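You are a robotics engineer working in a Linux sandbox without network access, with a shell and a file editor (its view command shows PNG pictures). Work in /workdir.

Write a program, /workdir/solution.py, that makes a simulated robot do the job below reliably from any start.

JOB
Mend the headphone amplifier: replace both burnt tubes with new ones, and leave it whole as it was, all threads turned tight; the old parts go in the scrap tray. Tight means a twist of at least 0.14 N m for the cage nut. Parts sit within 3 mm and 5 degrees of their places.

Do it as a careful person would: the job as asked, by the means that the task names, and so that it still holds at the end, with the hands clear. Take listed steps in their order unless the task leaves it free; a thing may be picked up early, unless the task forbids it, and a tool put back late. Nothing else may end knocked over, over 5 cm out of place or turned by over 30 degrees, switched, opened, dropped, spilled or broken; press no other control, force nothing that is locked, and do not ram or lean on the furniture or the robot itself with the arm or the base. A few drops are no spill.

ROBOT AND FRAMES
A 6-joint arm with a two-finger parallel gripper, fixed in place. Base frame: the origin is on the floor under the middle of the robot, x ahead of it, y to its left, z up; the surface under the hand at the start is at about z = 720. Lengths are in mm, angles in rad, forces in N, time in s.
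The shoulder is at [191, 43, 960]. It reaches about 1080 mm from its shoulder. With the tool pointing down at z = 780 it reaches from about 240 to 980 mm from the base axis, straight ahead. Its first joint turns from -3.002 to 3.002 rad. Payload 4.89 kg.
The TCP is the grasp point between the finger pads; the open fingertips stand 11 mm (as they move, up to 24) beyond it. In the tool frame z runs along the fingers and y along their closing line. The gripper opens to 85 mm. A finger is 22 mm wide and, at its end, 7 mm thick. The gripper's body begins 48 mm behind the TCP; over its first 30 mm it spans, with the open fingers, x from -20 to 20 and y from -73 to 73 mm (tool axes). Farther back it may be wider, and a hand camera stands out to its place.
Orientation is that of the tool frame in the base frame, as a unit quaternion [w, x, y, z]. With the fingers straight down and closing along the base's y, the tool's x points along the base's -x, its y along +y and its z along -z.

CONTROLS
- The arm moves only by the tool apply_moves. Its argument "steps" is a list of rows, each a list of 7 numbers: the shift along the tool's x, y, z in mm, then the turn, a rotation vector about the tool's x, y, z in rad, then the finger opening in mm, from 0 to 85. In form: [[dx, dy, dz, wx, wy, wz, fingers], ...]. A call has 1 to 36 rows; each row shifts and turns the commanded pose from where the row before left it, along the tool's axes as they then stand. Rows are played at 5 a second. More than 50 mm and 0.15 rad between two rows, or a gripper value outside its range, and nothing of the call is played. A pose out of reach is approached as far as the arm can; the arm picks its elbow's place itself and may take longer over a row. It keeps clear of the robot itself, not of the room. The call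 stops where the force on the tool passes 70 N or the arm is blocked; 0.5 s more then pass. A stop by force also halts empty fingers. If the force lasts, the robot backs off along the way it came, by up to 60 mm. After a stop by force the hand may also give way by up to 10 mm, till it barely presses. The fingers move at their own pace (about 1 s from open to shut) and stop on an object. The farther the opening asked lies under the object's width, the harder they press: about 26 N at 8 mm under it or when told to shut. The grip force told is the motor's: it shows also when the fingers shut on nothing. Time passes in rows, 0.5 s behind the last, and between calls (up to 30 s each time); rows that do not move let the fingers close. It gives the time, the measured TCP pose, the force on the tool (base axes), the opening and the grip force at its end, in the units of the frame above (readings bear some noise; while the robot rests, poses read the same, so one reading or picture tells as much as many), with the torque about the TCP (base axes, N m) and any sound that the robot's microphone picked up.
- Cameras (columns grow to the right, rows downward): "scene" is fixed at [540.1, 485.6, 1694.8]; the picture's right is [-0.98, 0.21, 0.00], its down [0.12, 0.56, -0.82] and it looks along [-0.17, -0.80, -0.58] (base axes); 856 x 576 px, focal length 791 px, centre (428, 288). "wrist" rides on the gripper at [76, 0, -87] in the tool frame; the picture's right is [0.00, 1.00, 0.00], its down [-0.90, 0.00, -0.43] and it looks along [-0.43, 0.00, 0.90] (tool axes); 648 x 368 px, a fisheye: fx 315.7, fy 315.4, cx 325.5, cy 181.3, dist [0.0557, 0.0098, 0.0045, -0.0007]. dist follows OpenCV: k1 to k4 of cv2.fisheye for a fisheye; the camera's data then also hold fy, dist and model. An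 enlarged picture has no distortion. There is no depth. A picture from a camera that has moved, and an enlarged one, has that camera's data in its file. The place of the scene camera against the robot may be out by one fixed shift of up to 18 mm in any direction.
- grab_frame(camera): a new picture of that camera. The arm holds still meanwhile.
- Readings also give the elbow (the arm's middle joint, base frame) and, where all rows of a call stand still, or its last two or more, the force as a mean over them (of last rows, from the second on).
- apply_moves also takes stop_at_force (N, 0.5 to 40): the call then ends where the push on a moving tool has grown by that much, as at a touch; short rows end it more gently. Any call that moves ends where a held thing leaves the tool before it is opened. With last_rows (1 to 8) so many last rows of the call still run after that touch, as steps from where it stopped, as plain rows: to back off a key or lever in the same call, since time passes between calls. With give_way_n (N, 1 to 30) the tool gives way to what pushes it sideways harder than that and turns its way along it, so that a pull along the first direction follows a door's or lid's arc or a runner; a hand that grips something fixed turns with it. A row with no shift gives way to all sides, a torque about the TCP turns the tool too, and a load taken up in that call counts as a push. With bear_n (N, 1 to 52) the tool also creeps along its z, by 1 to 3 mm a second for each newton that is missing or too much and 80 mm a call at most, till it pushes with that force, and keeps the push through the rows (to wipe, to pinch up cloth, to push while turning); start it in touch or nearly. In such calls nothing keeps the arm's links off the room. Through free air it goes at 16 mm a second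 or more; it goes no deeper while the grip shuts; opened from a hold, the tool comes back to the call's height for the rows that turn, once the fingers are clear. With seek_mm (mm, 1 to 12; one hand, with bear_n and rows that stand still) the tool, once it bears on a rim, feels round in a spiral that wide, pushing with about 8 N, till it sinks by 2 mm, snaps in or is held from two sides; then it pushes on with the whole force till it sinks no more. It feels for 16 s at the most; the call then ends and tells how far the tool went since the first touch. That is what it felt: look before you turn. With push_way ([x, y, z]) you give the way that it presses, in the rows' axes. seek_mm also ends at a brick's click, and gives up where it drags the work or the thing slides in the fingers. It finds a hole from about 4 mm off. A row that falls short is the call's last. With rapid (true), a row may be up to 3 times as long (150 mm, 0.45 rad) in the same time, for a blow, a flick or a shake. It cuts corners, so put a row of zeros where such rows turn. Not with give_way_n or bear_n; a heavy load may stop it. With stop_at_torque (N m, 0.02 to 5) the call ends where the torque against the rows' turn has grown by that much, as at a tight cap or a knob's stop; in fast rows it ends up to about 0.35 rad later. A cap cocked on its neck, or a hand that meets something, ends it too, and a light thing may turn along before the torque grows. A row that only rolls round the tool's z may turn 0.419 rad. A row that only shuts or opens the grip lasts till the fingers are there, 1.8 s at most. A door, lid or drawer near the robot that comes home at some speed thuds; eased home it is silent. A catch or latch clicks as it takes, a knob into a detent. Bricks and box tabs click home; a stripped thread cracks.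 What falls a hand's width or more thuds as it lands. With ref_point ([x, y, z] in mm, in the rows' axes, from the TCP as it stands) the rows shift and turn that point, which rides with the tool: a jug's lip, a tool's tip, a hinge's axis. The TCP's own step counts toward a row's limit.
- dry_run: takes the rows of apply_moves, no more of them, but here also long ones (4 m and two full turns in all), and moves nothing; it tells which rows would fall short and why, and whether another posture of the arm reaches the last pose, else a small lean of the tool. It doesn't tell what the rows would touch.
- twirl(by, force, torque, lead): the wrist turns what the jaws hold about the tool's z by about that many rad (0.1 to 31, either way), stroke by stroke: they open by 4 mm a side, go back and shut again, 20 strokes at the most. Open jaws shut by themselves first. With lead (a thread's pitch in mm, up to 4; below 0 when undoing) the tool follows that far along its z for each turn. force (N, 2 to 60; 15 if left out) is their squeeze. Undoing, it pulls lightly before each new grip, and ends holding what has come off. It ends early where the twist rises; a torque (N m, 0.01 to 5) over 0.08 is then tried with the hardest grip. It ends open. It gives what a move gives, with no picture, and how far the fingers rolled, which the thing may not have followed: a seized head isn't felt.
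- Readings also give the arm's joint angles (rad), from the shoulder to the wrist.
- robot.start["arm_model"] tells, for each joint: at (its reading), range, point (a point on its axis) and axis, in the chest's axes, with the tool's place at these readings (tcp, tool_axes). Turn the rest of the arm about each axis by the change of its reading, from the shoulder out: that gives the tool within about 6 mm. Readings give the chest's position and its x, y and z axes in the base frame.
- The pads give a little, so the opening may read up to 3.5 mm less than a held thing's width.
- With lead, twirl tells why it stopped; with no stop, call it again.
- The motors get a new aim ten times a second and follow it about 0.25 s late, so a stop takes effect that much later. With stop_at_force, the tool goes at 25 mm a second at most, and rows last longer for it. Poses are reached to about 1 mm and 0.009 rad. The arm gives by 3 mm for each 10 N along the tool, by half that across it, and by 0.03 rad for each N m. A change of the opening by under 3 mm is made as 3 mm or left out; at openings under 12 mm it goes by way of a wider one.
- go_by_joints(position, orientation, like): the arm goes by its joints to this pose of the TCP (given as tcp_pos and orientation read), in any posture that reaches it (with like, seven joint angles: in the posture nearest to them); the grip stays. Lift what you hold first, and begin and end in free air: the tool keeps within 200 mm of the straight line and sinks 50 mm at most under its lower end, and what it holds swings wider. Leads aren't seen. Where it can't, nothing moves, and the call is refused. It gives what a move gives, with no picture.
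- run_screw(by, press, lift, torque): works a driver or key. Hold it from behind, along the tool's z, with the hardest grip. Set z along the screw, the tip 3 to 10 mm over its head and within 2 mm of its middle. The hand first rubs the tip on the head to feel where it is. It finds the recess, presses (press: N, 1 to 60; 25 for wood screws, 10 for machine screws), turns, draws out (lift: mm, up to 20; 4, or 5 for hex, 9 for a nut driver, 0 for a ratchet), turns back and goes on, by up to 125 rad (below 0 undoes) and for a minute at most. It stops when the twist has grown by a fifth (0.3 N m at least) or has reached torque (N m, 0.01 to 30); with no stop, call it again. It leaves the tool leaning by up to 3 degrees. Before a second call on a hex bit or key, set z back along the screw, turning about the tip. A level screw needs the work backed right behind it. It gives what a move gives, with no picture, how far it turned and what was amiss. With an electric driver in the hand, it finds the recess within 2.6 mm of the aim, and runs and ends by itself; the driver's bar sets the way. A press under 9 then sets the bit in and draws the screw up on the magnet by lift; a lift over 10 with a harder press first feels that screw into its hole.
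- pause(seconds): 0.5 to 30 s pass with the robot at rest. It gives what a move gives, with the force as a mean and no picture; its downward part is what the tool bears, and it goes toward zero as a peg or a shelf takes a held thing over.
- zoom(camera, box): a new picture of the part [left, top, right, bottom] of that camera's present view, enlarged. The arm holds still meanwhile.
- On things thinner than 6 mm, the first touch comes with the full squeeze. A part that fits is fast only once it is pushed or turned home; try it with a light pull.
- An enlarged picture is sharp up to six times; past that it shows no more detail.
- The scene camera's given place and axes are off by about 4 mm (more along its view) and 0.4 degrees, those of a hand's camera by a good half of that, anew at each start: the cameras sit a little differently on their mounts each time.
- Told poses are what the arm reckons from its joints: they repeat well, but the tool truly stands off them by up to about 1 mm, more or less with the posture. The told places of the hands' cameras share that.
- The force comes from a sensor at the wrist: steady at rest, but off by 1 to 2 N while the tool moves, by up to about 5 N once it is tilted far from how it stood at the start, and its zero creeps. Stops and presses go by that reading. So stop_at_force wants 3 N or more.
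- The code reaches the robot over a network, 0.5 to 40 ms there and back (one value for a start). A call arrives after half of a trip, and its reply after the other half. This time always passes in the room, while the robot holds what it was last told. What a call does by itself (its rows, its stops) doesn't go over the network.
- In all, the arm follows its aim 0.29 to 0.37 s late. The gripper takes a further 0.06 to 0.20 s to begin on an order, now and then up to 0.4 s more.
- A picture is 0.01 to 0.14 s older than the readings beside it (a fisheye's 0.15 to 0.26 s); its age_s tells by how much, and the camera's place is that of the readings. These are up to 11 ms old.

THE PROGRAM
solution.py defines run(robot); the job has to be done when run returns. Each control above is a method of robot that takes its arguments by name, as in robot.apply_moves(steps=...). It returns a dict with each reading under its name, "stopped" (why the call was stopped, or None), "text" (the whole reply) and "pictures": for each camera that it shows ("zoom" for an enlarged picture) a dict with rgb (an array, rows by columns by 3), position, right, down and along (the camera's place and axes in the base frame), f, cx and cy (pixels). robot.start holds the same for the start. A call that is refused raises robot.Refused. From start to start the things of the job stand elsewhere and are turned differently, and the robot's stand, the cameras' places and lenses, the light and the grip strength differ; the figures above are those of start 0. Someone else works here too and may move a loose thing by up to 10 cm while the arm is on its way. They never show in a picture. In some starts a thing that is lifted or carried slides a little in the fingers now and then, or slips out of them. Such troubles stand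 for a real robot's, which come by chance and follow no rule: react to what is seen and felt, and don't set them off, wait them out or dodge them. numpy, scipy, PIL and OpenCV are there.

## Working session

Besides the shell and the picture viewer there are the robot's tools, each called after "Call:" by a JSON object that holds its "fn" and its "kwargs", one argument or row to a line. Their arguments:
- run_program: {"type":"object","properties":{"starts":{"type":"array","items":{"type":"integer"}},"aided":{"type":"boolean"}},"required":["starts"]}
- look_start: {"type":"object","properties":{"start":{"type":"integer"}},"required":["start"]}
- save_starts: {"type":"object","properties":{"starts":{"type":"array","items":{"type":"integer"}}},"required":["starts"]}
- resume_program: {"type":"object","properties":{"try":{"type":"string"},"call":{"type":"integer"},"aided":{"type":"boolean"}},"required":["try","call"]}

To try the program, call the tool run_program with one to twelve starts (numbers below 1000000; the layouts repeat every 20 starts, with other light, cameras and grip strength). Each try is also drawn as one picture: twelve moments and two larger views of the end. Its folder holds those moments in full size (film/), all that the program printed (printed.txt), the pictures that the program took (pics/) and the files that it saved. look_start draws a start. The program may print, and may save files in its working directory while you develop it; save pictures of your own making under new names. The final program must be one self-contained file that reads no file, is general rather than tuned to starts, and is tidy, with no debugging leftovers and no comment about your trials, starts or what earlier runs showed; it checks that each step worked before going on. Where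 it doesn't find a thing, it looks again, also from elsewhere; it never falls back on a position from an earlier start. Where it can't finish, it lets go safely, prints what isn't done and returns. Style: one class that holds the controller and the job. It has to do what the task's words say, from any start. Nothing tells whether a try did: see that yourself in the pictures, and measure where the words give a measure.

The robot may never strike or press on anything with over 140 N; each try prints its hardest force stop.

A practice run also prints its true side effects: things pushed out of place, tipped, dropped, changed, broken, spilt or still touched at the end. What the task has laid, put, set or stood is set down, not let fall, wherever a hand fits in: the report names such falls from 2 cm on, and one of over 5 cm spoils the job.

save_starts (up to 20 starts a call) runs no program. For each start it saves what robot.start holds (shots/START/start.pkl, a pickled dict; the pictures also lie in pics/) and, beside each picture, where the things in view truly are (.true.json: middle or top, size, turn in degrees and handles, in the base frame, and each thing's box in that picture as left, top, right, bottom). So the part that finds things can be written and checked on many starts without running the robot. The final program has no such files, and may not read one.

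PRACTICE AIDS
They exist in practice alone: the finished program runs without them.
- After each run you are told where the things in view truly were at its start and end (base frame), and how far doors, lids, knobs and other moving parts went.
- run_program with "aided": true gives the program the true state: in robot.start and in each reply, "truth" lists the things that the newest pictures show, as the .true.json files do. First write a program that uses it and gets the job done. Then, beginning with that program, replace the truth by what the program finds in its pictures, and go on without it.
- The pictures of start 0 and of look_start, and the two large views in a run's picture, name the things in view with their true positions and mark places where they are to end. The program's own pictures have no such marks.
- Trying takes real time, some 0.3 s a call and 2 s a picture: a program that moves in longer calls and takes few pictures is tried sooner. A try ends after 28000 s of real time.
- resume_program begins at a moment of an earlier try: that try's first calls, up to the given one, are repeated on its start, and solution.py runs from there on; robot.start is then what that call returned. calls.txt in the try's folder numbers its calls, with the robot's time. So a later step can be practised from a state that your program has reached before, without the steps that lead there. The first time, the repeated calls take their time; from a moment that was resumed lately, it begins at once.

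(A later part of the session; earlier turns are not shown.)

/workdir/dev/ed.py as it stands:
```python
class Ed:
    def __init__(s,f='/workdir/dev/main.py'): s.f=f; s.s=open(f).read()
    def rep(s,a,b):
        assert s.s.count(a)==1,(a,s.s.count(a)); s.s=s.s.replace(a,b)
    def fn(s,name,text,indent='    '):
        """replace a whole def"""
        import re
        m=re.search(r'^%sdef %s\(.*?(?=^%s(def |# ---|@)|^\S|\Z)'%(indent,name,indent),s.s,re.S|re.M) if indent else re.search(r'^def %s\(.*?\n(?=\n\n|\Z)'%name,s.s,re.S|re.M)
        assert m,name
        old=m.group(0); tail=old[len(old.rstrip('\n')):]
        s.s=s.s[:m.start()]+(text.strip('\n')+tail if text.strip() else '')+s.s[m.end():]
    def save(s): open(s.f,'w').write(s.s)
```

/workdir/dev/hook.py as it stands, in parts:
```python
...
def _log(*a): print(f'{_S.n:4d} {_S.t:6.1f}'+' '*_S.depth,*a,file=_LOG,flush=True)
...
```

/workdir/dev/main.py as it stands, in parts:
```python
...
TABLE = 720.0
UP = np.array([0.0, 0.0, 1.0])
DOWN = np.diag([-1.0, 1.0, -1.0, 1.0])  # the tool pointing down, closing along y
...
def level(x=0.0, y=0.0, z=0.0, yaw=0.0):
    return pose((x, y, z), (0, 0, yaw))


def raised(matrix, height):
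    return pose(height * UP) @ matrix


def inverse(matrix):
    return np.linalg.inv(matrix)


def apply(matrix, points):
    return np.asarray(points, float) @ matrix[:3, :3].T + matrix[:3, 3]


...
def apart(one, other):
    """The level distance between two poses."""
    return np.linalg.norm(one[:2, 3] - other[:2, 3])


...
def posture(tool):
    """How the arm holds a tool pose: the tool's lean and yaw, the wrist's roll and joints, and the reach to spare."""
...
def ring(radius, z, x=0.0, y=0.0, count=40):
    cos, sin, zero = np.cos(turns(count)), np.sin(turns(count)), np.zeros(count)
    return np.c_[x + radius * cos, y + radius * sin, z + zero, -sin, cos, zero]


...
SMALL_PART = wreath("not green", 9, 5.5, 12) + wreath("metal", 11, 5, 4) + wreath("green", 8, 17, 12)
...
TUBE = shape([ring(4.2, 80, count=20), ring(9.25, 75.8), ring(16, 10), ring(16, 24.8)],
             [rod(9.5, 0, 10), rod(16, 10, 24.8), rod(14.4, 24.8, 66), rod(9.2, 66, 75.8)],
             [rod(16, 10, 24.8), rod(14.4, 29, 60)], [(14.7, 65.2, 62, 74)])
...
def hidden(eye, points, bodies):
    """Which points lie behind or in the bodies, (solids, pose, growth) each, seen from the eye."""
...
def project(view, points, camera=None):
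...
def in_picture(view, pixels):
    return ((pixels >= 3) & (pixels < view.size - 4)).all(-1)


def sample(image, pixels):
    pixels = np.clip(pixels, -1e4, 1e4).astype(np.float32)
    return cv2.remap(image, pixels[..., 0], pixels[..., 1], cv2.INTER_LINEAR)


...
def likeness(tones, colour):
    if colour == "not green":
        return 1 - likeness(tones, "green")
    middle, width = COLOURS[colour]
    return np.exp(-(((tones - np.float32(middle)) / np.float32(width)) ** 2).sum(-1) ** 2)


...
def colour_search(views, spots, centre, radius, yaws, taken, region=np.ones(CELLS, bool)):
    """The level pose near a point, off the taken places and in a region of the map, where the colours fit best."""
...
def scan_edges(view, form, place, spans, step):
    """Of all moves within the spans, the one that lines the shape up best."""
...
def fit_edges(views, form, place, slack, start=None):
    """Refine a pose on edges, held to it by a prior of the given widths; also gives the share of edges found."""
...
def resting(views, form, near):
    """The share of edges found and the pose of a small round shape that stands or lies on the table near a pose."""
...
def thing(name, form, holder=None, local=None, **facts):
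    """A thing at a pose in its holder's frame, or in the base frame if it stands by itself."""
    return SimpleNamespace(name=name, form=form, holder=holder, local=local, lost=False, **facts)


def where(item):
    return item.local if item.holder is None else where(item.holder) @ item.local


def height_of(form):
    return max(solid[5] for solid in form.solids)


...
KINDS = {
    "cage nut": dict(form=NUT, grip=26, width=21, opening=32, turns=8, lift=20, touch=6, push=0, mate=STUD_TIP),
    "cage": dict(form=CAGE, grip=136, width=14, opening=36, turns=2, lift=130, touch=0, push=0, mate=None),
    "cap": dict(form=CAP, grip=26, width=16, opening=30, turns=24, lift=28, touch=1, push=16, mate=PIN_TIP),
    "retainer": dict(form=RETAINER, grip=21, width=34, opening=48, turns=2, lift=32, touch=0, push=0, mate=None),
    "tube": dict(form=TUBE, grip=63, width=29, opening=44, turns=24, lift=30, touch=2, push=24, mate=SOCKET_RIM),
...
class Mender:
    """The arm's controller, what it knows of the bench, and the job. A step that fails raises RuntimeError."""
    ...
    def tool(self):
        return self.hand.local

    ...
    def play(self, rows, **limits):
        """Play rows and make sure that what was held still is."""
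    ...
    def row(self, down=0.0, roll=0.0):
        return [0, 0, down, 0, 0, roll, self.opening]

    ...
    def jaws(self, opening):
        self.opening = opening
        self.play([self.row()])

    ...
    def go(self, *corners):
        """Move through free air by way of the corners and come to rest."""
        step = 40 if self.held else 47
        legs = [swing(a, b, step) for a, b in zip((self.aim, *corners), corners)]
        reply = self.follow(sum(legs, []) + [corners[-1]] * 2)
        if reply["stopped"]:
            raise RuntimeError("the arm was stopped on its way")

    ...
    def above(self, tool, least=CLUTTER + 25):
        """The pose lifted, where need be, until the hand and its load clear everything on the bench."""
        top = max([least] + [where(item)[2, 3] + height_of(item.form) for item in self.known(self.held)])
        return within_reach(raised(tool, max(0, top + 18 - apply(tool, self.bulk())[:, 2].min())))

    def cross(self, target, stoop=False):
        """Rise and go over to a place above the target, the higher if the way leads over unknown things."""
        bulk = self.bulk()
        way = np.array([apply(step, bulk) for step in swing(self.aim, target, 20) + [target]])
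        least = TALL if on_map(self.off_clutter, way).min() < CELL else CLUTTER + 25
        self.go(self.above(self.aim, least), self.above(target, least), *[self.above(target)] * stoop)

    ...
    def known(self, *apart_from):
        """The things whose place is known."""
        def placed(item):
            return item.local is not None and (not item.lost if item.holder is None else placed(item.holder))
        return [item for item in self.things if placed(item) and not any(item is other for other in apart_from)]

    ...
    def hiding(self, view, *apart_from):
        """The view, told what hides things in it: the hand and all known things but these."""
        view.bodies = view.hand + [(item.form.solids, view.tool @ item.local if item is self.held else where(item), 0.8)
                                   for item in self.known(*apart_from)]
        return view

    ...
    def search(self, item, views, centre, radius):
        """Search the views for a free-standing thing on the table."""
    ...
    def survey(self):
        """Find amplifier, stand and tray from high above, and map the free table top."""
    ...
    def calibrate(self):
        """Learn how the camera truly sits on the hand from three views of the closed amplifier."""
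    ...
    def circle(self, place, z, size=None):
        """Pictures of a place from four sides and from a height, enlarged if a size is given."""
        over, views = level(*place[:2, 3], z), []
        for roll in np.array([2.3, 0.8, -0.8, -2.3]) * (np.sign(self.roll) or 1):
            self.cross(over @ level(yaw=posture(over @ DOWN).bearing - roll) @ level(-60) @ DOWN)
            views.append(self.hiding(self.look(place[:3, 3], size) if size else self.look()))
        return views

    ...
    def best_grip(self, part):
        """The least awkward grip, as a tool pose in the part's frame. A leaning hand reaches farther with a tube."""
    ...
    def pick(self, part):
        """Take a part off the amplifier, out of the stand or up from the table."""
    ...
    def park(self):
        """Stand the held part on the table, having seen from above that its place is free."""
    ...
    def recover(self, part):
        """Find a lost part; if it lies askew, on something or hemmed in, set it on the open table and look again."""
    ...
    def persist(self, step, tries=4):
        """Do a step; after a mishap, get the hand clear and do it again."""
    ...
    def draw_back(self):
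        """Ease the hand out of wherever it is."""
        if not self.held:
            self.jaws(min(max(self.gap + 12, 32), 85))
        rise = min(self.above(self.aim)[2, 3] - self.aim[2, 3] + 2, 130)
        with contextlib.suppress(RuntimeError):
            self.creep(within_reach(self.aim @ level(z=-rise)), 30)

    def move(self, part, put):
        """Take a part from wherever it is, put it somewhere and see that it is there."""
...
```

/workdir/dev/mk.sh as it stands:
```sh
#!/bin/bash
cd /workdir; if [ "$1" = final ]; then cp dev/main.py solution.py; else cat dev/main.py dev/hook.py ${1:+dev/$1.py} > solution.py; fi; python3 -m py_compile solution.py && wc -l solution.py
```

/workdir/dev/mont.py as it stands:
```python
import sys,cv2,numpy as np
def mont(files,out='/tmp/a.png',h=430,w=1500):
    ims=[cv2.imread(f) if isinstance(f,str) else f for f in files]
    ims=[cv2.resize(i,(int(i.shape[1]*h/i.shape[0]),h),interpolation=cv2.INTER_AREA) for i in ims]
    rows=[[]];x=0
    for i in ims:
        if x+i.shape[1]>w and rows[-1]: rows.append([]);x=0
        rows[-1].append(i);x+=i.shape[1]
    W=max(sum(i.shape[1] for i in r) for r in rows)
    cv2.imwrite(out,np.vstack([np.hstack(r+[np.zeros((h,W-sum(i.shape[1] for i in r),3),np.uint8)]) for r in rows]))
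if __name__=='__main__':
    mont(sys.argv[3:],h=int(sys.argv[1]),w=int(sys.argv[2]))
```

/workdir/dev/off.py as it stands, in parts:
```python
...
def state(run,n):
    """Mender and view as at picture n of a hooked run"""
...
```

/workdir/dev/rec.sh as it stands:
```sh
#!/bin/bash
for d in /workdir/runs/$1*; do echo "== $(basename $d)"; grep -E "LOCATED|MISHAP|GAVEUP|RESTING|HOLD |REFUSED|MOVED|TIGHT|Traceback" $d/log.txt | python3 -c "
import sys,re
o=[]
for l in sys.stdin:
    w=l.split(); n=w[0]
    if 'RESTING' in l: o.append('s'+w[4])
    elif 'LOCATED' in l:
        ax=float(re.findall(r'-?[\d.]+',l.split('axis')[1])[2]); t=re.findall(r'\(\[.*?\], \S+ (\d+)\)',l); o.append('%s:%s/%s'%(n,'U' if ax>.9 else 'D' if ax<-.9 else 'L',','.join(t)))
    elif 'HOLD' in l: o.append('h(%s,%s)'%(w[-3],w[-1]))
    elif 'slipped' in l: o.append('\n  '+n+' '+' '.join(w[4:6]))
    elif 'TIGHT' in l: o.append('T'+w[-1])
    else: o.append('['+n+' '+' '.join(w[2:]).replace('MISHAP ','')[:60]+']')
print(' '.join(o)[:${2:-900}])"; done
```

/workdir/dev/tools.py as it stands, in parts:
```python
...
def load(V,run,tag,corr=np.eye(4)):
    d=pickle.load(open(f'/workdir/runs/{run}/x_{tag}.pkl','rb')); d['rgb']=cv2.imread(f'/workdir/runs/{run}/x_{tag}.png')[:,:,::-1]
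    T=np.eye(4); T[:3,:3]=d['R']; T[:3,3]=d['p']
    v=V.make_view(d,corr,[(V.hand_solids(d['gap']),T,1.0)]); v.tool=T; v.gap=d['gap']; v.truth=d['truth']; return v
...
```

Call:
{"fn": "run_program", "kwargs": {
  "starts": [52,57,62,43,44,45,46,47,48,49,50,51],
  "aided": true
}}

```text
start 52: the program ran to its end; ended at 926 s after 489 calls; force stops 0; side effects: none; picture: runs/022_start52/film.png
truly, at the start (base frame, mm): headphone amplifier middle [455.0, 381.0, 802.0], turned -47.0 degrees; tube cage middle [430.0, 358.0, 833.0], turned -47.0 degrees; new tube middle [646.0, 422.0, 770.0], turned -40.0 degrees; new tube middle [688.0, 472.0, 770.0], turned -40.0 degrees; cage nut middle [362.0, 430.0, 885.0], turned -47.0 degrees; cage nut middle [498.0, 286.0, 885.0], turned -47.0 degrees; scrap tray top [292.0, 855.0, 724.0], turned -31.0 degrees; folded tour t-shirt middle [723.0, 240.0, 772.0], turned -45.0 degrees; folded tour t-shirt middle [719.0, 238.0, 751.0], turned -44.0 degrees; folded tour t-shirt middle [723.0, 235.0, 730.0], turned -46.0 degrees
truly, at the end (base frame, mm): headphone amplifier middle [455.0, 381.0, 802.0], turned -47.0 degrees; tube cage middle [430.0, 359.0, 833.0], turned -47.0 degrees; new tube middle [452.0, 335.0, 807.0], turned -31.0 degrees; cage nut middle [362.0, 430.0, 885.0], turned 103.0 degrees; cage nut middle [498.0, 286.0, 885.0], turned -143.0 degrees; burnt tube middle [275.0, 827.0, 764.0], turned -1.0 degrees; burnt tube middle [311.0, 887.0, 764.0], turned 53.0 degrees; scrap tray top [292.0, 855.0, 724.0], turned -31.0 degrees; folded tour t-shirt middle [723.0, 240.0, 772.0], turned -45.0 degrees; folded tour t-shirt middle [719.0, 238.0, 751.0], turned -44.0 degrees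; folded tour t-shirt middle [723.0, 235.0, 730.0], turned -46.0 degrees; tube stand middle [667.0, 447.0, 730.0], turned -40.0 degrees
Trying again: the cage nut is not where it should be.
Done. The cage nuts took 0.24 and 0.24 N m.

start 57: the program ran to its end; ended at 848 s after 450 calls; force stops 0; side effects: none; picture: runs/022_start57/film.png
truly, at the start (base frame, mm): headphone amplifier middle [393.0, 542.0, 802.0], turned -36.0 degrees; tube cage middle [373.0, 514.0, 833.0], turned -36.0 degrees; new tube middle [750.0, 385.0, 770.0], turned -35.0 degrees; new tube middle [789.0, 439.0, 770.0], turned -35.0 degrees; cage nut middle [293.0, 573.0, 885.0], turned -36.0 degrees; cage nut middle [452.0, 455.0, 885.0], turned -36.0 degrees; burnt tube middle [347.0, 533.0, 807.0], turned -36.0 degrees; burnt tube middle [399.0, 495.0, 807.0], turned -36.0 degrees; scrap tray top [460.0, 851.0, 724.0], turned -43.0 degrees
truly, at the end (base frame, mm): headphone amplifier middle [393.0, 542.0, 802.0], turned -37.0 degrees; tube retainer middle [372.0, 514.0, 848.0], turned -36.0 degrees; tube cage middle [373.0, 515.0, 833.0], turned -36.0 degrees; new tube middle [347.0, 533.0, 807.0], turned 68.0 degrees; new tube middle [398.0, 495.0, 807.0], turned 38.0 degrees; cage nut middle [293.0, 573.0, 885.0], turned -58.0 degrees; cage nut middle [452.0, 455.0, 885.0], turned -168.0 degrees; burnt tube middle [433.0, 825.0, 764.0], turned -103.0 degrees; burnt tube middle [483.0, 875.0, 764.0], turned 49.0 degrees; scrap tray top [460.0, 851.0, 724.0], turned -43.0 degrees
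Done. The cage nuts took 0.21 and 0.26 N m.

start 62: the program ran to its end; ended at 973 s after 504 calls; force stops 0; side effects: none; picture: runs/022_start62/film.png
truly, at the start (base frame, mm): headphone amplifier middle [655.0, 544.0, 802.0], turned -73.0 degrees; tube cage middle [622.0, 535.0, 833.0], turned -73.0 degrees; new tube middle [836.0, 389.0, 770.0], turned -44.0 degrees; new tube middle [882.0, 436.0, 770.0], turned -44.0 degrees; cage nut middle [594.0, 629.0, 885.0], turned -73.0 degrees; cage nut middle [651.0, 440.0, 885.0], turned -73.0 degrees; burnt tube middle [613.0, 565.0, 807.0], turned -73.0 degrees; burnt tube middle [631.0, 504.0, 807.0], turned -73.0 degrees; scrap tray top [455.0, 840.0, 724.0], turned -44.0 degrees
truly, at the end (base frame, mm): headphone amplifier middle [655.0, 544.0, 802.0], turned -73.0 degrees; tube cage middle [623.0, 535.0, 833.0], turned -73.0 degrees; cage nut middle [594.0, 629.0, 885.0], turned 8.0 degrees; cage nut middle [651.0, 440.0, 885.0], turned -144.0 degrees; burnt tube middle [431.0, 813.0, 764.0], turned -44.0 degrees; burnt tube middle [493.0, 850.0, 764.0], turned 16.0 degrees; scrap tray top [455.0, 840.0, 724.0], turned -44.0 degrees; tube stand middle [859.0, 412.0, 730.0], turned -44.0 degrees; amplifier leaflet middle [850.0, 724.0, 853.0], turned -49.0 degrees; folded tour t-shirt middle [899.0, 205.0, 772.0], turned -45.0 degrees
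Trying again: the cap is not where it should be.
Done. The cage nuts took 0.26 and 0.25 N m.

start 43: the program ran to its end; ended at 861 s after 474 calls; force stops 0; side effects: none; picture: runs/022_start43/film.png
truly, at the start (base frame, mm): headphone amplifier middle [315.0, -528.0, 802.0], turned -129.0 degrees; tube retainer middle [289.0, -507.0, 848.0], turned -129.0 degrees; tube cage middle [289.0, -507.0, 833.0], turned -129.0 degrees; new tube middle [102.0, -548.0, 770.0], turned 162.0 degrees; new tube middle [81.0, -611.0, 770.0], turned 162.0 degrees; cage nut middle [351.0, -430.0, 885.0], turned -129.0 degrees; cage nut middle [227.0, -584.0, 885.0], turned -129.0 degrees; burnt tube middle [309.0, -482.0, 807.0], turned -129.0 degrees; burnt tube middle [269.0, -532.0, 807.0], turned -129.0 degrees; scrap tray top [597.0, -574.0, 724.0], turned -159.0 degrees; folded tour t-shirt middle [-91.0, -481.0, 772.0], turned -180.0 degrees; folded tour t-shirt middle [-90.0, -477.0, 751.0], turned -179.0 degrees; tube stand middle [91.0, -579.0, 730.0], turned 162.0 degrees; folded tour t-shirt middle [-95.0, -477.0, 730.0], turned 179.0 degrees
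truly, at the end (base frame, mm): headphone amplifier middle [315.0, -528.0, 802.0], turned -129.0 degrees; tube cage middle [290.0, -507.0, 833.0], turned -129.0 degrees; new tube middle [269.0, -532.0, 807.0], turned -174.0 degrees; new tube middle [309.0, -482.0, 807.0], turned 127.0 degrees; cage nut middle [351.0, -430.0, 885.0], turned 173.0 degrees; cage nut middle [227.0, -584.0, 885.0], turned 25.0 degrees; burnt tube middle [585.0, -543.0, 764.0], turned -99.0 degrees; burnt tube middle [610.0, -608.0, 764.0], turned -99.0 degrees; scrap tray top [597.0, -574.0, 724.0], turned -159.0 degrees; amplifier leaflet middle [295.0, -804.0, 853.0], turned -179.0 degrees; tube stand middle [92.0, -580.0, 730.0], turned 162.0 degrees; folded tour t-shirt middle [-91.0, -481.0, 772.0], turned -180.0 degrees
Done. The cage nuts took 0.20 and 0.22 N m.

start 44: the program ran to its end; ended at 883 s after 487 calls; force stops 0; side effects: none; picture: runs/022_start44/film.png
truly, at the start (base frame, mm): headphone amplifier middle [334.0, 454.0, 802.0], turned -49.0 degrees; tube retainer middle [309.0, 431.0, 848.0], turned -49.0 degrees; tube cage middle [309.0, 431.0, 833.0], turned -49.0 degrees; new tube middle [732.0, 290.0, 770.0], turned -29.0 degrees; new tube middle [764.0, 348.0, 770.0], turned -29.0 degrees; cage nut middle [243.0, 506.0, 885.0], turned -49.0 degrees; cage nut middle [374.0, 357.0, 885.0], turned -49.0 degrees; burnt tube middle [287.0, 455.0, 807.0], turned -49.0 degrees; burnt tube middle [330.0, 407.0, 807.0], turned -49.0 degrees; scrap tray top [346.0, 737.0, 724.0], turned -25.0 degrees
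truly, at the end (base frame, mm): headphone amplifier middle [333.0, 454.0, 802.0], turned -49.0 degrees; tube retainer middle [308.0, 431.0, 848.0], turned -49.0 degrees; tube cage middle [308.0, 432.0, 833.0], turned -49.0 degrees; new tube middle [287.0, 455.0, 807.0], turned 56.0 degrees; new tube middle [329.0, 407.0, 807.0], turned -94.0 degrees; cage nut middle [243.0, 506.0, 885.0], turned 170.0 degrees; cage nut middle [373.0, 357.0, 885.0], turned 178.0 degrees; burnt tube middle [364.0, 768.0, 764.0], turned -25.0 degrees; burnt tube middle [332.0, 707.0, 764.0], turned -85.0 degrees; scrap tray top [346.0, 737.0, 724.0], turned -25.0 degrees
Trying again: the cap is not where it should be.
Done. The cage nuts took 0.20 and 0.23 N m.

start 45: the program ran to its end; ended at 825 s after 462 calls; force stops 0; side effects: none; picture: runs/022_start45/film.png
truly, at the start (base frame, mm): headphone amplifier middle [500.0, -543.0, 802.0], turned -100.0 degrees; tube retainer middle [467.0, -537.0, 848.0], turned -100.0 degrees; tube cage middle [467.0, -537.0, 833.0], turned -100.0 degrees; new tube middle [341.0, -781.0, 770.0], turned -131.0 degrees; new tube middle [390.0, -824.0, 770.0], turned -131.0 degrees; cage nut middle [485.0, -440.0, 885.0], turned -100.0 degrees; cage nut middle [449.0, -635.0, 885.0], turned -100.0 degrees; burnt tube middle [473.0, -506.0, 807.0], turned -100.0 degrees; burnt tube middle [461.0, -569.0, 807.0], turned -100.0 degrees; scrap tray top [779.0, -380.0, 724.0], turned -137.0 degrees
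truly, at the end (base frame, mm): headphone amplifier middle [500.0, -543.0, 802.0], turned -101.0 degrees; tube cage middle [467.0, -538.0, 833.0], turned -101.0 degrees; new tube middle [472.0, -505.0, 807.0], turned -145.0 degrees; cage nut middle [485.0, -439.0, 885.0], turned 112.0 degrees; cage nut middle [448.0, -634.0, 885.0], turned -147.0 degrees; burnt tube middle [801.0, -407.0, 764.0], turned -78.0 degrees; burnt tube middle [754.0, -354.0, 764.0], turned -78.0 degrees; scrap tray top [779.0, -380.0, 724.0], turned -137.0 degrees; tube stand middle [365.0, -803.0, 730.0], turned -131.0 degrees; amplifier leaflet middle [701.0, -772.0, 853.0], turned -137.0 degrees
Done. The cage nuts took 0.27 and 0.38 N m.

start 46: the program ran to its end; ended at 833 s after 454 calls; force stops 0; side effects: none; picture: runs/022_start46/film.png
truly, at the start (base frame, mm): headphone amplifier middle [613.0, 39.0, 802.0], turned -125.0 degrees; tube retainer middle [585.0, 59.0, 848.0], turned -125.0 degrees; tube cage middle [585.0, 59.0, 833.0], turned -125.0 degrees; new tube middle [761.0, -257.0, 770.0], turned -96.0 degrees; new tube middle [826.0, -264.0, 770.0], turned -96.0 degrees; cage nut middle [641.0, 140.0, 885.0], turned -125.0 degrees; cage nut middle [528.0, -23.0, 885.0], turned -125.0 degrees; burnt tube middle [603.0, 85.0, 807.0], turned -125.0 degrees; burnt tube middle [566.0, 32.0, 807.0], turned -125.0 degrees; scrap tray top [825.0, 329.0, 724.0], turned -66.0 degrees
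truly, at the end (base frame, mm): headphone amplifier middle [613.0, 39.0, 802.0], turned -125.0 degrees; tube cage middle [585.0, 58.0, 833.0], turned -125.0 degrees; new tube middle [603.0, 85.0, 807.0], turned -50.0 degrees; new tube middle [567.0, 33.0, 807.0], turned -50.0 degrees; cage nut middle [641.0, 140.0, 885.0], turned -74.0 degrees; cage nut middle [528.0, -22.0, 885.0], turned 176.0 degrees; burnt tube middle [858.0, 341.0, 764.0], turned -96.0 degrees; burnt tube middle [794.0, 313.0, 764.0], turned -126.0 degrees; scrap tray top [825.0, 329.0, 724.0], turned -66.0 degrees
Done. The cage nuts took 0.24 and 0.21 N m.

start 47: the program ran to its end; ended at 1117 s after 503 calls; force stops 0; side effects: none; picture: runs/022_start47/film.png
truly, at the start (base frame, mm): headphone amplifier middle [578.0, 222.0, 802.0], turned -91.0 degrees; tube retainer middle [544.0, 223.0, 848.0], turned -91.0 degrees; tube cage middle [544.0, 223.0, 833.0], turned -91.0 degrees; new tube middle [765.0, 115.0, 770.0], turned -48.0 degrees; new tube middle [814.0, 159.0, 770.0], turned -48.0 degrees; retainer cap middle [544.0, 293.0, 860.0], turned -91.0 degrees; retainer cap middle [543.0, 153.0, 860.0], turned -91.0 degrees; cage nut middle [545.0, 322.0, 885.0], turned -91.0 degrees; cage nut middle [542.0, 124.0, 885.0], turned -91.0 degrees; burnt tube middle [544.0, 255.0, 807.0], turned -91.0 degrees; burnt tube middle [543.0, 191.0, 807.0], turned -91.0 degrees; scrap tray top [376.0, 572.0, 724.0], turned -67.0 degrees
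truly, at the end (base frame, mm): headphone amplifier middle [578.0, 222.0, 802.0], turned -91.0 degrees; tube retainer middle [544.0, 223.0, 848.0], turned -91.0 degrees; tube cage middle [330.0, 739.0, 786.0], turned 15.0 degrees; new tube middle [765.0, 115.0, 770.0], turned -48.0 degrees; new tube middle [814.0, 159.0, 770.0], turned -48.0 degrees; retainer cap middle [545.0, 293.0, 861.0], turned -92.0 degrees; retainer cap middle [543.0, 153.0, 860.0], turned -91.0 degrees; cage nut middle [619.0, 11.0, 727.0], turned -98.0 degrees; cage nut middle [408.0, 350.0, 727.0], turned -53.0 degrees; burnt tube middle [544.0, 255.0, 807.0], turned -91.0 degrees; burnt tube middle [543.0, 191.0, 807.0], turned -91.0 degrees; scrap tray top [376.0, 572.0, 724.0], turned -67.0 degrees; tube stand middle [790.0, 137.0, 730.0], turned -48.0 degrees; amplifier leaflet middle [736.0, 444.0, 853.0], turned -44.0 degrees
Trying again: the cap slipped out of the fingers.
Trying again: the cap was not found on the table.
Trying again: the cap was not found on the table.
Trying again: the cap was not found on the table.
Trying again: the cap was not found on the table.
Trying again: the cap was not found on the table.
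Trying again: the cap was not found on the table.
Stopped: the cap was not found on the table. Not done: take off a cap, take off a cap, take off the retainer, scrap a burnt tube, scrap a burnt tube, fit a new tube, fit a new tube, refit the retainer, refit a cap, refit a cap, refit the cage, tighten a cage nut, tighten a cage nut.

start 48: the program ran to its end; ended at 1039 s after 563 calls; force stops 0; side effects: none; picture: runs/022_start48/film.png
truly, at the start (base frame, mm): headphone amplifier middle [646.0, -102.0, 802.0], turned -87.0 degrees; tube cage middle [612.0, -103.0, 833.0], turned -87.0 degrees; new tube middle [791.0, -301.0, 770.0], turned -86.0 degrees; new tube middle [857.0, -297.0, 770.0], turned -86.0 degrees; cage nut middle [607.0, -4.0, 885.0], turned -87.0 degrees; cage nut middle [617.0, -202.0, 885.0], turned -87.0 degrees; burnt tube middle [611.0, -71.0, 807.0], turned -87.0 degrees; burnt tube middle [614.0, -135.0, 807.0], turned -87.0 degrees; scrap tray top [887.0, 286.0, 724.0], turned -111.0 degrees
truly, at the end (base frame, mm): headphone amplifier middle [646.0, -102.0, 802.0], turned -87.0 degrees; tube cage middle [613.0, -103.0, 833.0], turned -87.0 degrees; new tube middle [611.0, -71.0, 807.0], turned -42.0 degrees; new tube middle [614.0, -135.0, 807.0], turned -149.0 degrees; cage nut middle [607.0, -4.0, 885.0], turned -32.0 degrees; cage nut middle [617.0, -202.0, 885.0], turned 66.0 degrees; burnt tube middle [851.0, 300.0, 764.0], turned -51.0 degrees; burnt tube middle [910.0, 259.0, 764.0], turned -51.0 degrees; scrap tray top [887.0, 286.0, 724.0], turned -111.0 degrees; tube stand middle [823.0, -299.0, 730.0], turned -86.0 degrees; folded tour t-shirt middle [731.0, -491.0, 772.0],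 turned -90.0 degrees; folded tour t-shirt middle [727.0, -489.0, 751.0], turned -89.0 degrees
Trying again: the cage slipped out of the fingers.
Trying again: the cap is not where it should be.
Done. The cage nuts took 0.20 and 0.29 N m.

start 49: the program ran to its end; ended at 922 s after 491 calls; force stops 0; side effects: none; picture: runs/022_start49/film.png
truly, at the start (base frame, mm): headphone amplifier middle [655.0, 285.0, 802.0], turned -27.0 degrees; tube retainer middle [640.0, 255.0, 848.0], turned -27.0 degrees; tube cage middle [640.0, 255.0, 833.0], turned -27.0 degrees; new tube middle [697.0, 38.0, 770.0], turned -92.0 degrees; new tube middle [763.0, 35.0, 770.0], turned -92.0 degrees; cage nut middle [552.0, 300.0, 885.0], turned -27.0 degrees; cage nut middle [728.0, 210.0, 885.0], turned -27.0 degrees; burnt tube middle [612.0, 269.0, 807.0], turned -27.0 degrees; burnt tube middle [669.0, 240.0, 807.0], turned -27.0 degrees; scrap tray top [788.0, 604.0, 724.0], turned -112.0 degrees; folded tour t-shirt middle [631.0, -141.0, 772.0], turned -90.0 degrees; folded tour t-shirt middle [627.0, -139.0, 751.0], turned -89.0 degrees; folded tour t-shirt middle [627.0, -145.0, 730.0], turned -91.0 degrees; tube stand middle [730.0, 37.0, 730.0], turned -92.0 degrees
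truly, at the end (base frame, mm): headphone amplifier middle [655.0, 285.0, 802.0], turned -27.0 degrees; tube cage middle [639.0, 255.0, 833.0], turned -27.0 degrees; new tube middle [611.0, 269.0, 807.0], turned -72.0 degrees; new tube middle [668.0, 240.0, 807.0], turned -87.0 degrees; cage nut middle [551.0, 300.0, 885.0], turned 174.0 degrees; cage nut middle [728.0, 209.0, 885.0], turned 97.0 degrees; burnt tube middle [753.0, 615.0, 764.0], turned -143.0 degrees; burnt tube middle [813.0, 576.0, 764.0], turned -22.0 degrees; scrap tray top [788.0, 604.0, 724.0], turned -112.0 degrees; amplifier leaflet middle [933.0, 234.0, 853.0], turned -93.0 degrees; tube stand middle [730.0, 37.0, 730.0], turned -92.0 degrees
Trying again: the cage nut is not where it should be.
Done. The cage nuts took 0.23 and 0.27 N m.

start 50: the program ran to its end; ended at 858 s after 450 calls; force stops 0; side effects: none; picture: runs/022_start50/film.png
truly, at the start (base frame, mm): headphone amplifier middle [508.0, 599.0, 802.0], turned -41.0 degrees; tube retainer middle [486.0, 573.0, 848.0], turned -41.0 degrees; tube cage middle [486.0, 573.0, 833.0], turned -41.0 degrees; new tube middle [712.0, 411.0, 770.0], turned -35.0 degrees; new tube middle [750.0, 465.0, 770.0], turned -35.0 degrees; cage nut middle [411.0, 638.0, 885.0], turned -41.0 degrees; cage nut middle [561.0, 508.0, 885.0], turned -41.0 degrees; burnt tube middle [461.0, 594.0, 807.0], turned -41.0 degrees; burnt tube middle [510.0, 552.0, 807.0], turned -41.0 degrees; scrap tray top [338.0, 896.0, 724.0], turned -54.0 degrees
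truly, at the end (base frame, mm): headphone amplifier middle [508.0, 598.0, 802.0], turned -41.0 degrees; tube cage middle [486.0, 574.0, 833.0], turned -41.0 degrees; new tube middle [510.0, 552.0, 807.0], turned -11.0 degrees; new tube middle [461.0, 594.0, 807.0], turned -101.0 degrees; cage nut middle [411.0, 637.0, 885.0], turned 161.0 degrees; cage nut middle [561.0, 508.0, 885.0], turned -128.0 degrees; burnt tube middle [309.0, 875.0, 764.0], turned -24.0 degrees; burnt tube middle [376.0, 902.0, 764.0], turned 36.0 degrees; scrap tray top [338.0, 896.0, 724.0], turned -54.0 degrees; tube stand middle [731.0, 438.0, 730.0], turned -35.0 degrees; amplifier leaflet middle [704.0, 778.0, 853.0], turned -42.0 degrees
Done. The cage nuts took 0.25 and 0.32 N m.

start 51: the program ran to its end; ended at 859 s after 456 calls; force stops 0; side effects: none; picture: runs/022_start51/film.png
truly, at the start (base frame, mm): headphone amplifier middle [831.0, -93.0, 802.0], turned -126.0 degrees; tube retainer middle [803.0, -73.0, 848.0], turned -126.0 degrees; tube cage middle [803.0, -73.0, 833.0], turned -126.0 degrees; new tube middle [849.0, -299.0, 770.0], turned -86.0 degrees; new tube middle [915.0, -294.0, 770.0], turned -86.0 degrees; cage nut middle [861.0, 7.0, 885.0], turned -126.0 degrees; cage nut middle [745.0, -153.0, 885.0], turned -126.0 degrees; burnt tube middle [822.0, -47.0, 807.0], turned -126.0 degrees; burnt tube middle [784.0, -99.0, 807.0], turned -126.0 degrees; scrap tray top [919.0, 240.0, 724.0], turned -83.0 degrees
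truly, at the end (base frame, mm): headphone amplifier middle [831.0, -93.0, 802.0], turned -126.0 degrees; tube retainer middle [804.0, -73.0, 848.0], turned -126.0 degrees; tube cage middle [804.0, -74.0, 833.0], turned -126.0 degrees; new tube middle [822.0, -47.0, 807.0], turned -6.0 degrees; new tube middle [784.0, -99.0, 807.0], turned 129.0 degrees; cage nut middle [861.0, 7.0, 885.0], turned 178.0 degrees; cage nut middle [745.0, -153.0, 885.0], turned -4.0 degrees; burnt tube middle [883.0, 235.0, 764.0], turned -104.0 degrees; burnt tube middle [952.0, 241.0, 764.0], turned 7.0 degrees; scrap tray top [919.0, 240.0, 724.0], turned -83.0 degrees; tube stand middle [882.0, -296.0, 730.0], turned -86.0 degrees; amplifier leaflet middle [1107.0, -93.0, 853.0], turned -88.0 degrees; folded tour t-shirt middle [781.0, -491.0, 772.0], turned -90.0 degrees
Done. The cage nuts took 0.26 and 0.31 N m.
```

```bash
cd /workdir; dev/rec.sh 022 420; n=$(grep "MISHAP the cap slipped" runs/022_start47/log.txt | awk '{print $1}'); awk -v n=$n '$1>=n-4 && $1<=n+3' runs/022_start47/log.txt | grep -v " T " | cut -c1-170; echo; grep -h -A12 "> set_down headphone" runs/022_start5[07]/log.txt | cut -c1-150 | head -32
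```

```text
== 022_start43
T0.17 T0.23
== 022_start44
[311 the cap is not where it should be] s0.89 329:U/0 T0.15 T0.16
== 022_start45
T0.27 T0.37
== 022_start46
T0.23 T0.18
== 022_start47

  150 cap slipped s0.26 s0.31 s0.12 s0.20 s0.16 [200 the cap was not found on the table] s0.25 s0.31 s0.13 s0.20 s0.16 [250 the cap was not found on the table] s0.26 s0.32 s0.19 s0.16 s0.21 [300 the cap was not found on the table] s0.25 s0.34 s0.30 s0.24 s0.18 [350 the cap was not found on the table] s0.24 s0.31 s0.30 s0.23 s0.14 [400 the cap was not found on the table] s0.26 s0.30 s0.30 s0.23 s0.14 [450 the cap was
== 022_start48

  135 cage slipped 145:U/3 h(0.03,52) 166:U/0 [353 the cap is not where it should be] s0.87 371:U/0 T0.2 T0.3
== 022_start49
T0.24 [404 the cage nut is not where it should be] s0.87 422:U/0 T0.28
== 022_start50
T0.27 T0.32
== 022_start51
T0.26 T0.31
== 022_start52
[348 the cage nut is not where it should be] s0.86 366:U/0 T0.21 T0.21
== 022_start57
T0.2 T0.25
== 022_start62
[281 the cap is not where it should be] s0.81 299:U/0 h(0.30,342) s0.84 329:U/0 T0.24 T0.25
 146  288.1    fit v146 n83 q0.75 (546.5 291.9 853.0 y-90.6 t0.0) d [-0.22  0.03 -0.  ] [-0. -0.  0.] col 0.60
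 146  288.1   > settle (546.5 291.9 899.4 y89.4 t0.0)
 147  289.8    . 5  [546.9, 291.8, 899.2] F [0.9, -0.1, -0.5] Tz 0.01 g 28.3 j7 -1.26  
 147  289.8   < miss [ 0.31 -0.23 -0.18]
 148  291.6   . 6 {'stop_at_force': 6} [547.1, 291.8, 879.1] F [-0.1, 0.0, 0.1] Tz 0.01 g 28.3 j7 -1.26  
 149  293.0  . 1  [545.5, 292.0, 879.3] F [-4.2, 0.8, 0.7] Tz 0.03 g 16.0 j7 -1.258  
 150  294.5  . 7 {'stop_at_force': 30} [546.8, 292.2, 900.7] F [-0.2, -0.1, -0.2] Tz 0.0 g 0.0 j7 -1.255 in row 6: the held thing left the tool; the commanded pose is now
 150  294.5  STOP stopped in row 6: the held thing left the tool; the commanded pose is now the measured one |  / chest position: [0.0, 0.0, 959.9] / chest axes: [[1.0, 0
 150  294.5  MISHAP the cap slipped out of the fingers
 150  294.5 > draw_back
 151  295.9  . 1  [546.8, 292.2, 900.7] F [-0.2, -0.1, -0.3] Tz 0.0 g 31.9 j7 -1.255  
 152  297.7  . 6 {'stop_at_force': 30} [546.8, 292.3, 929.3] F [0.0, -0.3, -0.8] Tz 0.01 g 31.9 j7 -1.255  
 152  297.7 > recover cap
 152  297.7  > locate_small cap
 153  300.7   . 12  [599.4, 261.3, 1060.0] F [0.0, 0.2, -0.5] Tz 0.0 g 31.9 j7 -2.374  
```

```bash
cd /workdir && cp dev/main.py dev/main_022.py && grep -A8 "MISHAP the cap slipped" runs/018_start14/log.txt | head -3; grep -E "T retainer cap|LOCATED" runs/018_start14/log.txt | sed -n 1,14p | cut -c1-150; cat dev/small.py | head -50; python3 - <<'EOF'
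import pickle
s=pickle.load(open('/workdir/runs/022_start47/v0154.pkl','rb'))
for t in s['truth']:
    if 'cap' in t['name']: print(t)
EOF
```

```text
 220  420.3  MISHAP the cap slipped out of the fingers
 220  420.3    T headphone amplifier [509.0, 474.0, 802.0] -74.0 0 [720.0, 884.0]
 220  420.3    T tube retainer [477.0, 464.0, 848.0] -74.0 0 [844.0, 852.0]
 220  420.3    T retainer cap [496.0, 397.0, 861.0] -69.0 0 [854.0, 869.0]
 228  432.2      T retainer cap [496.0, 397.0, 861.0] -69.0 0 [854.0, 869.0]
 236  443.4      T retainer cap [496.0, 397.0, 861.0] -69.0 0 [854.0, 869.0]
 246  456.8      T retainer cap [496.0, 397.0, 861.0] -69.0 0 [854.0, 869.0]

def _mend(self):
    rng=np.random.default_rng(int(abs(self.tool[0,3]*100)))
    self.survey(); self.calibrate()
    def trial(part,name):
        for k in range(4):
            self.persist(lambda:self.pick(part))
            place=self.parking(); T=place@inverse(part.local)
            a,b=self.above(self.aim),self.above(T)
            if apart(a,b)<100:
                self.go(a,self.above(self.amplifier.local@level(z=200)@DOWN)); a=self.above(self.aim)
            self.go(a); P=swing(self.aim,b,40)+[b]*2
            cut=int(rng.choice([1,2,3,4,5])); n=max(1,len(P)-cut-1)
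            steps=[inverse(x)@y for x,y in zip([self.aim]+P,P)][:n+2]
            rows=[[*s[:3,3],*turn_of(s),0 if i<n-1 else self.gap+14] for i,s in enumerate(steps)]
            self.held=None; self.opening=self.gap+14; self.play(rows[-36:]); part.holder,part.local,part.lost=None,where(part),True
            P0=part.local; x,y=P0[:2,3]; self.play([self.row()]*5)
            self.cross(level(x,y,1060,posture(self.tool).yaw)@level(-60)@DOWN); self.look()
            known=[where(t)[:2,3] for t in self.known()]
            c=[t for t in _S.truth if t['name']==name and 'centre' in t]
            c=sorted(c,key=lambda t:-min(np.linalg.norm(np.array(t['centre'][:2])-q) for q in known))
            if not c or min(np.linalg.norm(np.array(c[0]['centre'][:2])-q) for q in known)<6: _log('LANDED',name,'cut',cut,'unseen'); return
            t=c[0]; _log('LANDED',name,'cut',cut,'from %.0f'%(P0[2,3]-720),'off',np.array(t['centre'][:2])-P0[:2,3],t['centre'],t['tilt'],t['foot_top_z'])
            if t['tilt']>5 or t['foot_top_z'][0]>722:
                for roll in (2.3,.8,-.8,-2.3):
                    yaw=posture(level(x,y,1060)@DOWN).bearing-roll
                    self.cross(level(x,y,1060,yaw)@level(-60)@DOWN); self.look(np.array([x,y,TABLE+60]),340)
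                part.local=level(*t['centre'][:2],TABLE); part.lost=False
                self.cross(part.local@level(z=60,yaw=posture(self.tool).yaw)@DOWN); self.look(); self.look_at(part,part.local)
                return
            part.local=level(*t['centre'][:2],TABLE); part.lost=False
    for nut in self.nuts: trial(nut,'cage nut')
    self.move(self.cage,self.park)
    for cap in self.caps: trial(cap,'retainer cap')
    self.move(self.retainer,self.park)
    trial(self.burnt[0],'burnt tube')
Mender.mend=_mend
{'name': 'retainer cap', 'centre': [545.0, 293.0, 861.0], 'size': [16.0, 16.0, 15.0], 'yaw': -92.0, 'tilt': 0, 'foot_top_z': [854.0, 869.0]}
{'name': 'retainer cap', 'centre': [543.0, 153.0, 860.0], 'size': [16.0, 16.0, 15.0], 'yaw': -91.0, 'tilt': 0, 'foot_top_z': [853.0, 868.0]}
```

```bash
cd /workdir && cat > /tmp/e54.py <<'EOF'
import sys; sys.path.insert(0,'/workdir/dev')
from ed import Ed
e=Ed()
e.rep('''def edge_judge(view, form, place, blur):
''','''def grain_of(view, blur):
    """The view's edges as a field of doubled directions, blurred by so many pixels."""
    gx, gy = view.gx, view.gy
    power = (gx * gx + gy * gy).mean(-1) + 0.015 ** 2
    return cv2.GaussianBlur(np.dstack([(gy * gy - gx * gx).mean(-1) / power, -2 * (gx * gy).mean(-1) / power]),
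                            (0, 0), max(0.8, blur))


def roundness(views, points, radius):
    """How well the views show something bright and round, of about this radius, at each of the points."""
    rim, total, count = ring(1, 0, count=16)[:, :2], 0.0, 0.5
    doubled = -np.c_[rim[:, 0] ** 2 - rim[:, 1] ** 2, 2 * rim[:, 0] * rim[:, 1]]
    for view in views:
        eye, pixels = view.camera[:3, 3], project(view, points)[:, None]
        reach = radius * view.focal[0] / np.linalg.norm(points - eye, axis=1)[:, None, None] * rim
        field = grain_of(view, 1.0)
        edges = np.max([(sample(field, pixels + size * reach) * doubled).sum(-1) for size in (0.9, 1.05, 1.2)], 0)
        metal = likeness(sample(view.tone, pixels + 0.55 * reach), "metal")
        seen = in_picture(view, pixels[:, 0]) & ~hidden(eye, points, view.bodies)
        total, count = total + seen * edges.mean(1) * (0.3 + metal.mean(1)), count + seen
    return total / count


def edge_judge(view, form, place, blur):
''')
e.rep('''    gx, gy = view.gx, view.gy
    power = (gx * gx + gy * gy).mean(-1) + 0.015 ** 2
    field = cv2.GaussianBlur(np.dstack([(gy * gy - gx * gx).mean(-1) / power, -2 * (gx * gy).mean(-1) / power]),
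                             (0, 0), max(0.8, blur * np.median(scale)))

''','''    field = grain_of(view, blur * np.median(scale))

''')
e.fn('locate_small','''
    def dropped_back(self, part):
        """Tells whether a lost round part has dropped onto its seat or its first place, and if so notes it there."""
        for holder, local in (self.amplifier, part.seat), part.home:
            place = where(holder) @ local @ level(z=part.touch)
            if apart(place, part.local) < 40:
                views = self.circle(place, place[2, 3] + height_of(part.form) + 180, 140)
                start = scan_edges(views[0], part.form, place, [2, 2, 6, 0, 0, 0], 0.8)
                place, share = fit_edges(views, part.form, place, [2, 2, 5, 0.03, 0.03, 0], start)
                if share > 0.5:
                    part.holder, part.local = holder, level(*apply(inverse(where(holder)), place[:3, 3]))
                    return True
        return False

    def table_spots(self, part):
        """Places on the table that have the colour of a lost nut or cap, the likeliest first."""
        views, taken = self.circle(part.local, 1060), [where(item) for item in self.known()]
        region = (self.inland > 5) & (self.off_clutter > -12) & (self.off_tall > 6)
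        while True:
            taken.append(colour_search(views, SMALL_PART, (*part.local[:2, 3], TABLE), 350, [0.0], taken, region))
            yield taken[-1]

    def perches(self, part):
        """Places on the flat tops of known things that show the outline of a lost nut or cap, the likeliest first."""
        views = self.circle(level(*part.local[:2, 3], TABLE + 60), 1060, 340)
        tops = np.vstack([
            apply(where(item), np.mgrid[2 - half_x:half_x - 1:2, 2 - half_y:half_y - 1:2, :1].reshape(3, -1).T
                  + [x, y, high])
            for item in self.known() for x, y, half_x, half_y, _, high, is_round in item.form.solids
            if min(half_x, half_y) > 10 and not is_round])
        scores = np.concatenate([roundness(views, chunk + 8 * UP, part.width / 2 + 1)
                                 for chunk in np.array_split(tops, 10)])
        while True:
            best = tops[scores.argmax()]
            scores[np.linalg.norm(tops - best, axis=1) < 14] = -1
            yield level(*best)

    def locate_small(self, part):
        """Look closely at the places where a lost nut or cap may be, and see how it lies."""
        sources, share, place = (self.table_spots(part), self.perches(part)), 0.0, None
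        for source in sources * 5:
            if share < 0.6:
                spot = next(source)
                share, place = max((share, place), resting(self.circle(spot, spot[2, 3] + 220, 120), part.form, spot),
                                   key=lambda found: found[0])
        if share < 0.39:
            raise RuntimeError(f"the {part.name} was not found")
        return place
''')
e.rep('''        self.things = [self.amplifier, self.stand, self.tray, self.cage, self.retainer,
''','''        self.things = [self.amplifier, self.stand, self.tray, self.cage, self.retainer,
''')
e.rep('''            tube.holder, tube.local = self.stand, level(0, side * 33, 10)
''','''            tube.holder, tube.local = tube.home = self.stand, level(0, side * 33, 10)
''')
e.rep('''        return thing(name or kind, holder=self.amplifier, local=level(x, 0, z), seat=level(x, 0, z), **KINDS[kind])
''','''        seat = level(x, 0, z)
        return thing(name or kind, holder=self.amplifier, local=seat, seat=seat, home=(self.amplifier, seat),
                     **KINDS[kind])
''')
e.rep('''        if part.form is TUBE:
            raise RuntimeError(f"the {part.name} has fallen")
''','''        if part.turns > 2 and not self.held and self.dropped_back(part):
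            return
        if part.form is TUBE:
            raise RuntimeError(f"the {part.name} has fallen")
''')
e.rep('''        for holder, local in (self.amplifier, part.seat), part.home:
            place = where(holder) @ local @ level(z=part.touch)
            if apart(place, part.local) < 40:
                views = self.circle(place, place[2, 3] + height_of(part.form) + 180, 140)
                start = scan_edges(views[0], part.form, place, [2, 2, 6, 0, 0, 0], 0.8)
                place, share = fit_edges(views, part.form, place, [2, 2, 5, 0.03, 0.03, 0], start)
                if share > 0.5:
                    part.holder, part.local = holder, level(*apply(inverse(where(holder)), place[:3, 3]))
                    return True
        return False
''','''        holder, local = min((self.amplifier, part.seat), part.home,
                            key=lambda rest: apart(where(rest[0]) @ rest[1], part.local))
        place = raised(where(holder) @ local, part.touch)
        if apart(place, part.local) > 60:
            return False
        views = self.circle(place, place[2, 3] + height_of(part.form) + 180, 140)
        start = scan_edges(views[0], part.form, place, [2, 2, 6, 0, 0, 0], 0.8)
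        place, share = fit_edges(views, part.form, place, [2, 2, 5, 0.03, 0.03, 0], start)
        if share > 0.5:
            part.holder, part.local = holder, level(*apply(inverse(where(holder)), place[:3, 3]))
        return share > 0.5
''')
e.save()
EOF
python3 /tmp/e54.py
cat > dev/perch.py <<'EOF'

_P=SimpleNamespace(seen={})
_look3=Mender.look
def _look4(self,*a,**k):
    v=_look3(self,*a,**k)
    lost=[t for t in self.things if t.lost and t.holder is None and t.turns>2]
    if lost:
        part=lost[0]; known=[apply(where(t),(0,0,height_of(t.form)/2)) for t in self.known() if t.form is part.form]
        for t in _S.truth:
            if t['name'].endswith(part.name) and 'centre' in t and min([np.linalg.norm(q-t['centre']) for q in known]+[99])>9: _P.seen=t
    return v
Mender.look=_look4
def _tell(self,tag):
    t=_P.seen
    _log(tag,*(('amp',apply(inverse(self.amplifier.local),t['centre']).round(),'tilt',t['tilt'],t['foot_top_z']) if t else ('unseen',)))
_pe=Mender.perches
def _pe2(self,part):
    g=_pe(self,part); c=[next(g) for _ in range(8)]; t=_P.seen; n=_S.n
    if t and t['centre'][2]>733:
        d=[np.linalg.norm(q[:3,3]+8*UP-t['centre']) for q in c]; k=[i for i,x in enumerate(d) if x<9]
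        _log('PERCH views',n,'rank',k[:1],'d %.1f'%min(d),part.name.replace(' ','_'),t['centre'],t['tilt'])
        if not k or k[0]>1:
            tops=[where(i)[2,3]+s[5] for i in self.known() for s in i.form.solids if not s[6] and min(s[2:4])>10]
            c.insert(0,level(*t['centre'][:2],min(tops,key=lambda z:abs(z+8.5-t['centre'][2]))))
    yield from c
Mender.perches=_pe2
_db=Mender.dropped_back
def _db2(self,part):
    r=_db(self,part); _tell(self,'BACK %s'%r); return r
Mender.dropped_back=_db2
_ls=Mender.locate_small
def _ls2(self,part):
    _P.seen={}
    try: return _ls(self,part)
    finally: _tell(self,'WAS')
Mender.locate_small=_ls2
def _mend(self):
    rng=np.random.default_rng(int(abs(self.tool[0,3]*100))+SEED)
    self.survey(); self.calibrate()
    def drop(part,mode):
        seat=self.amplifier.local@part.seat; yaw=posture(where(part)@self.best_grip(part) if 0 else self.tool).yaw
        h={'low':rng.uniform(10,30),'high':rng.uniform(35,80),'any':rng.uniform(35,80)}[mode]
        off=rng.uniform(-.6,.6,2) if mode!='any' else np.array([rng.uniform(-60,60),rng.uniform(-45,60)])
        T=level(*apply(seat,(*off,h)),yaw)@inverse(part.local); T=level(*T[:3,3],yaw)@DOWN
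        self.cross(T); 
        if mode=='any': T=self.above(T)
        self.go(T); self.play([self.row()]*2)
        self.held=None; part.holder,part.local,part.lost=None,where(part),True; _P.seen={}
        _log('DROPPING',part.name,mode,'h %.0f'%(part.local[2,3]-seat[2,3]),off.round()); self.jaws(self.gap+14)
    def trial(part,modes):
        for mode in modes:
            self.move(part,lambda:None) if 0 else self.persist(lambda:self.pick(part))
            drop(part,mode); self.draw_back()
            def rec():
                self.recover(part); part.lost=False
            try: self.persist(rec,3); _log('RECOVERED',part.holder and part.holder.name)
            except RuntimeError as e:
                _log('GAVEUP',e); self.draw_back()
                if self.held: self.park()
                self.things[:]=[t for t in self.things if t is not part]; return
        self.move(part,self.park)
    for nut,modes in zip(self.nuts,PLAN[:2]): trial(nut,modes)
    self.move(self.cage,self.park)
    for cap,modes in zip(self.caps,PLAN[2:]): trial(cap,modes)
Mender.mend=_mend
SEED=0; PLAN=[('low','high'),('low','any'),('low','high'),('low','any')]
EOF
cat > dev/prec.sh <<'EOF'
#!/bin/bash
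for d in /workdir/runs/$1*; do echo "== $(basename $d)"; grep -E "DROPPING|BACK|WAS|PERCH|MISHAP|GAVEUP|RESTING|HOLD |REFUSED|MOVED|RECOVERED|Traceback" $d/log.txt | python3 -c "
import sys,re
o=[]
for l in sys.stdin:
    l=re.sub(r'\s+',' ',l).replace('[ ','[').replace('. ',' ').replace('.]',']'); w=l.split(); n=w[0]
    if 'RESTING' in l: o.append('s'+w[4][1:])
    elif 'DROPPING' in l: o.append('\n '+n+' '+re.sub(r' \[.*','',' '.join(w[3:])).replace('cage ',''))
    elif 'BACK' in l: o.append('B'+w[3][0]+(re.search(r'\[.*?\] tilt \d+',l).group(0).replace('tilt ','t') if 'tilt' in l else ''))
    elif 'WAS' in l:
        m=re.search(r'\[(.*?)\] tilt (\d+)',l); o.append('?' if not m else 'T'+m.group(2) if float(m.group(1).split()[2])<12 else '@[%s]t%s'%m.groups())
    elif 'PERCH' in l: o.append('r'+w[6])
    elif 'HOLD' in l: o.append('h(%s,%s)'%(w[-3],w[-1]))
    elif 'RECOVERED' in l: o.append('OK')
    else: o.append('{'+n+' '+' '.join(w[2:]).replace('MISHAP ','')[:40]+'}')
print('\n'.join(x[:${2:-260}] for x in ' '.join(o).split('\n') if x))"; done
EOF
chmod +x dev/prec.sh; dev/mk.sh perch; awk 'length>120{print FNR}' dev/main.py
cat > /tmp/t55.py <<'EOF'
import sys,re,time; sys.path.insert(0,'/workdir/dev')
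from off import *
run='022_start47'; vs=[]
for n in (154,156,158,160):
    try: m,v=state(run,n); vs.append(m.hiding(v))
    except Exception as e: print(n,e)
m.circle=lambda *a:vs
t=time.time(); g=m.perches(m.caps[0])
for i in range(4): print(apply(inverse(m.amplifier.local),next(g)[:3,3]).round(),time.time()-t)
print(m.dropped_back(m.caps[0]),m.caps[0].local[:3,3])
EOF
ls runs/022_start47/v01[56]*.pkl; python3 /tmp/t55.py
```

```text
1711 solution.py
runs/022_start47/v0154.pkl
runs/022_start47/v0156.pkl
runs/022_start47/v0158.pkl
runs/022_start47/v0160.pkl
runs/022_start47/v0162.pkl
runs/022_start47/v0164.pkl
runs/022_start47/v0166.pkl
runs/022_start47/v0168.pkl
[-74.   3. 132.] 1.3227484226226807
[ 32.   1. 132.] 1.3235244750976562
[ 48. -36.  45.] 1.324087142944336
[104. -38.  45.] 1.3246204853057861
True [-70.49   0.41 132.39]
```

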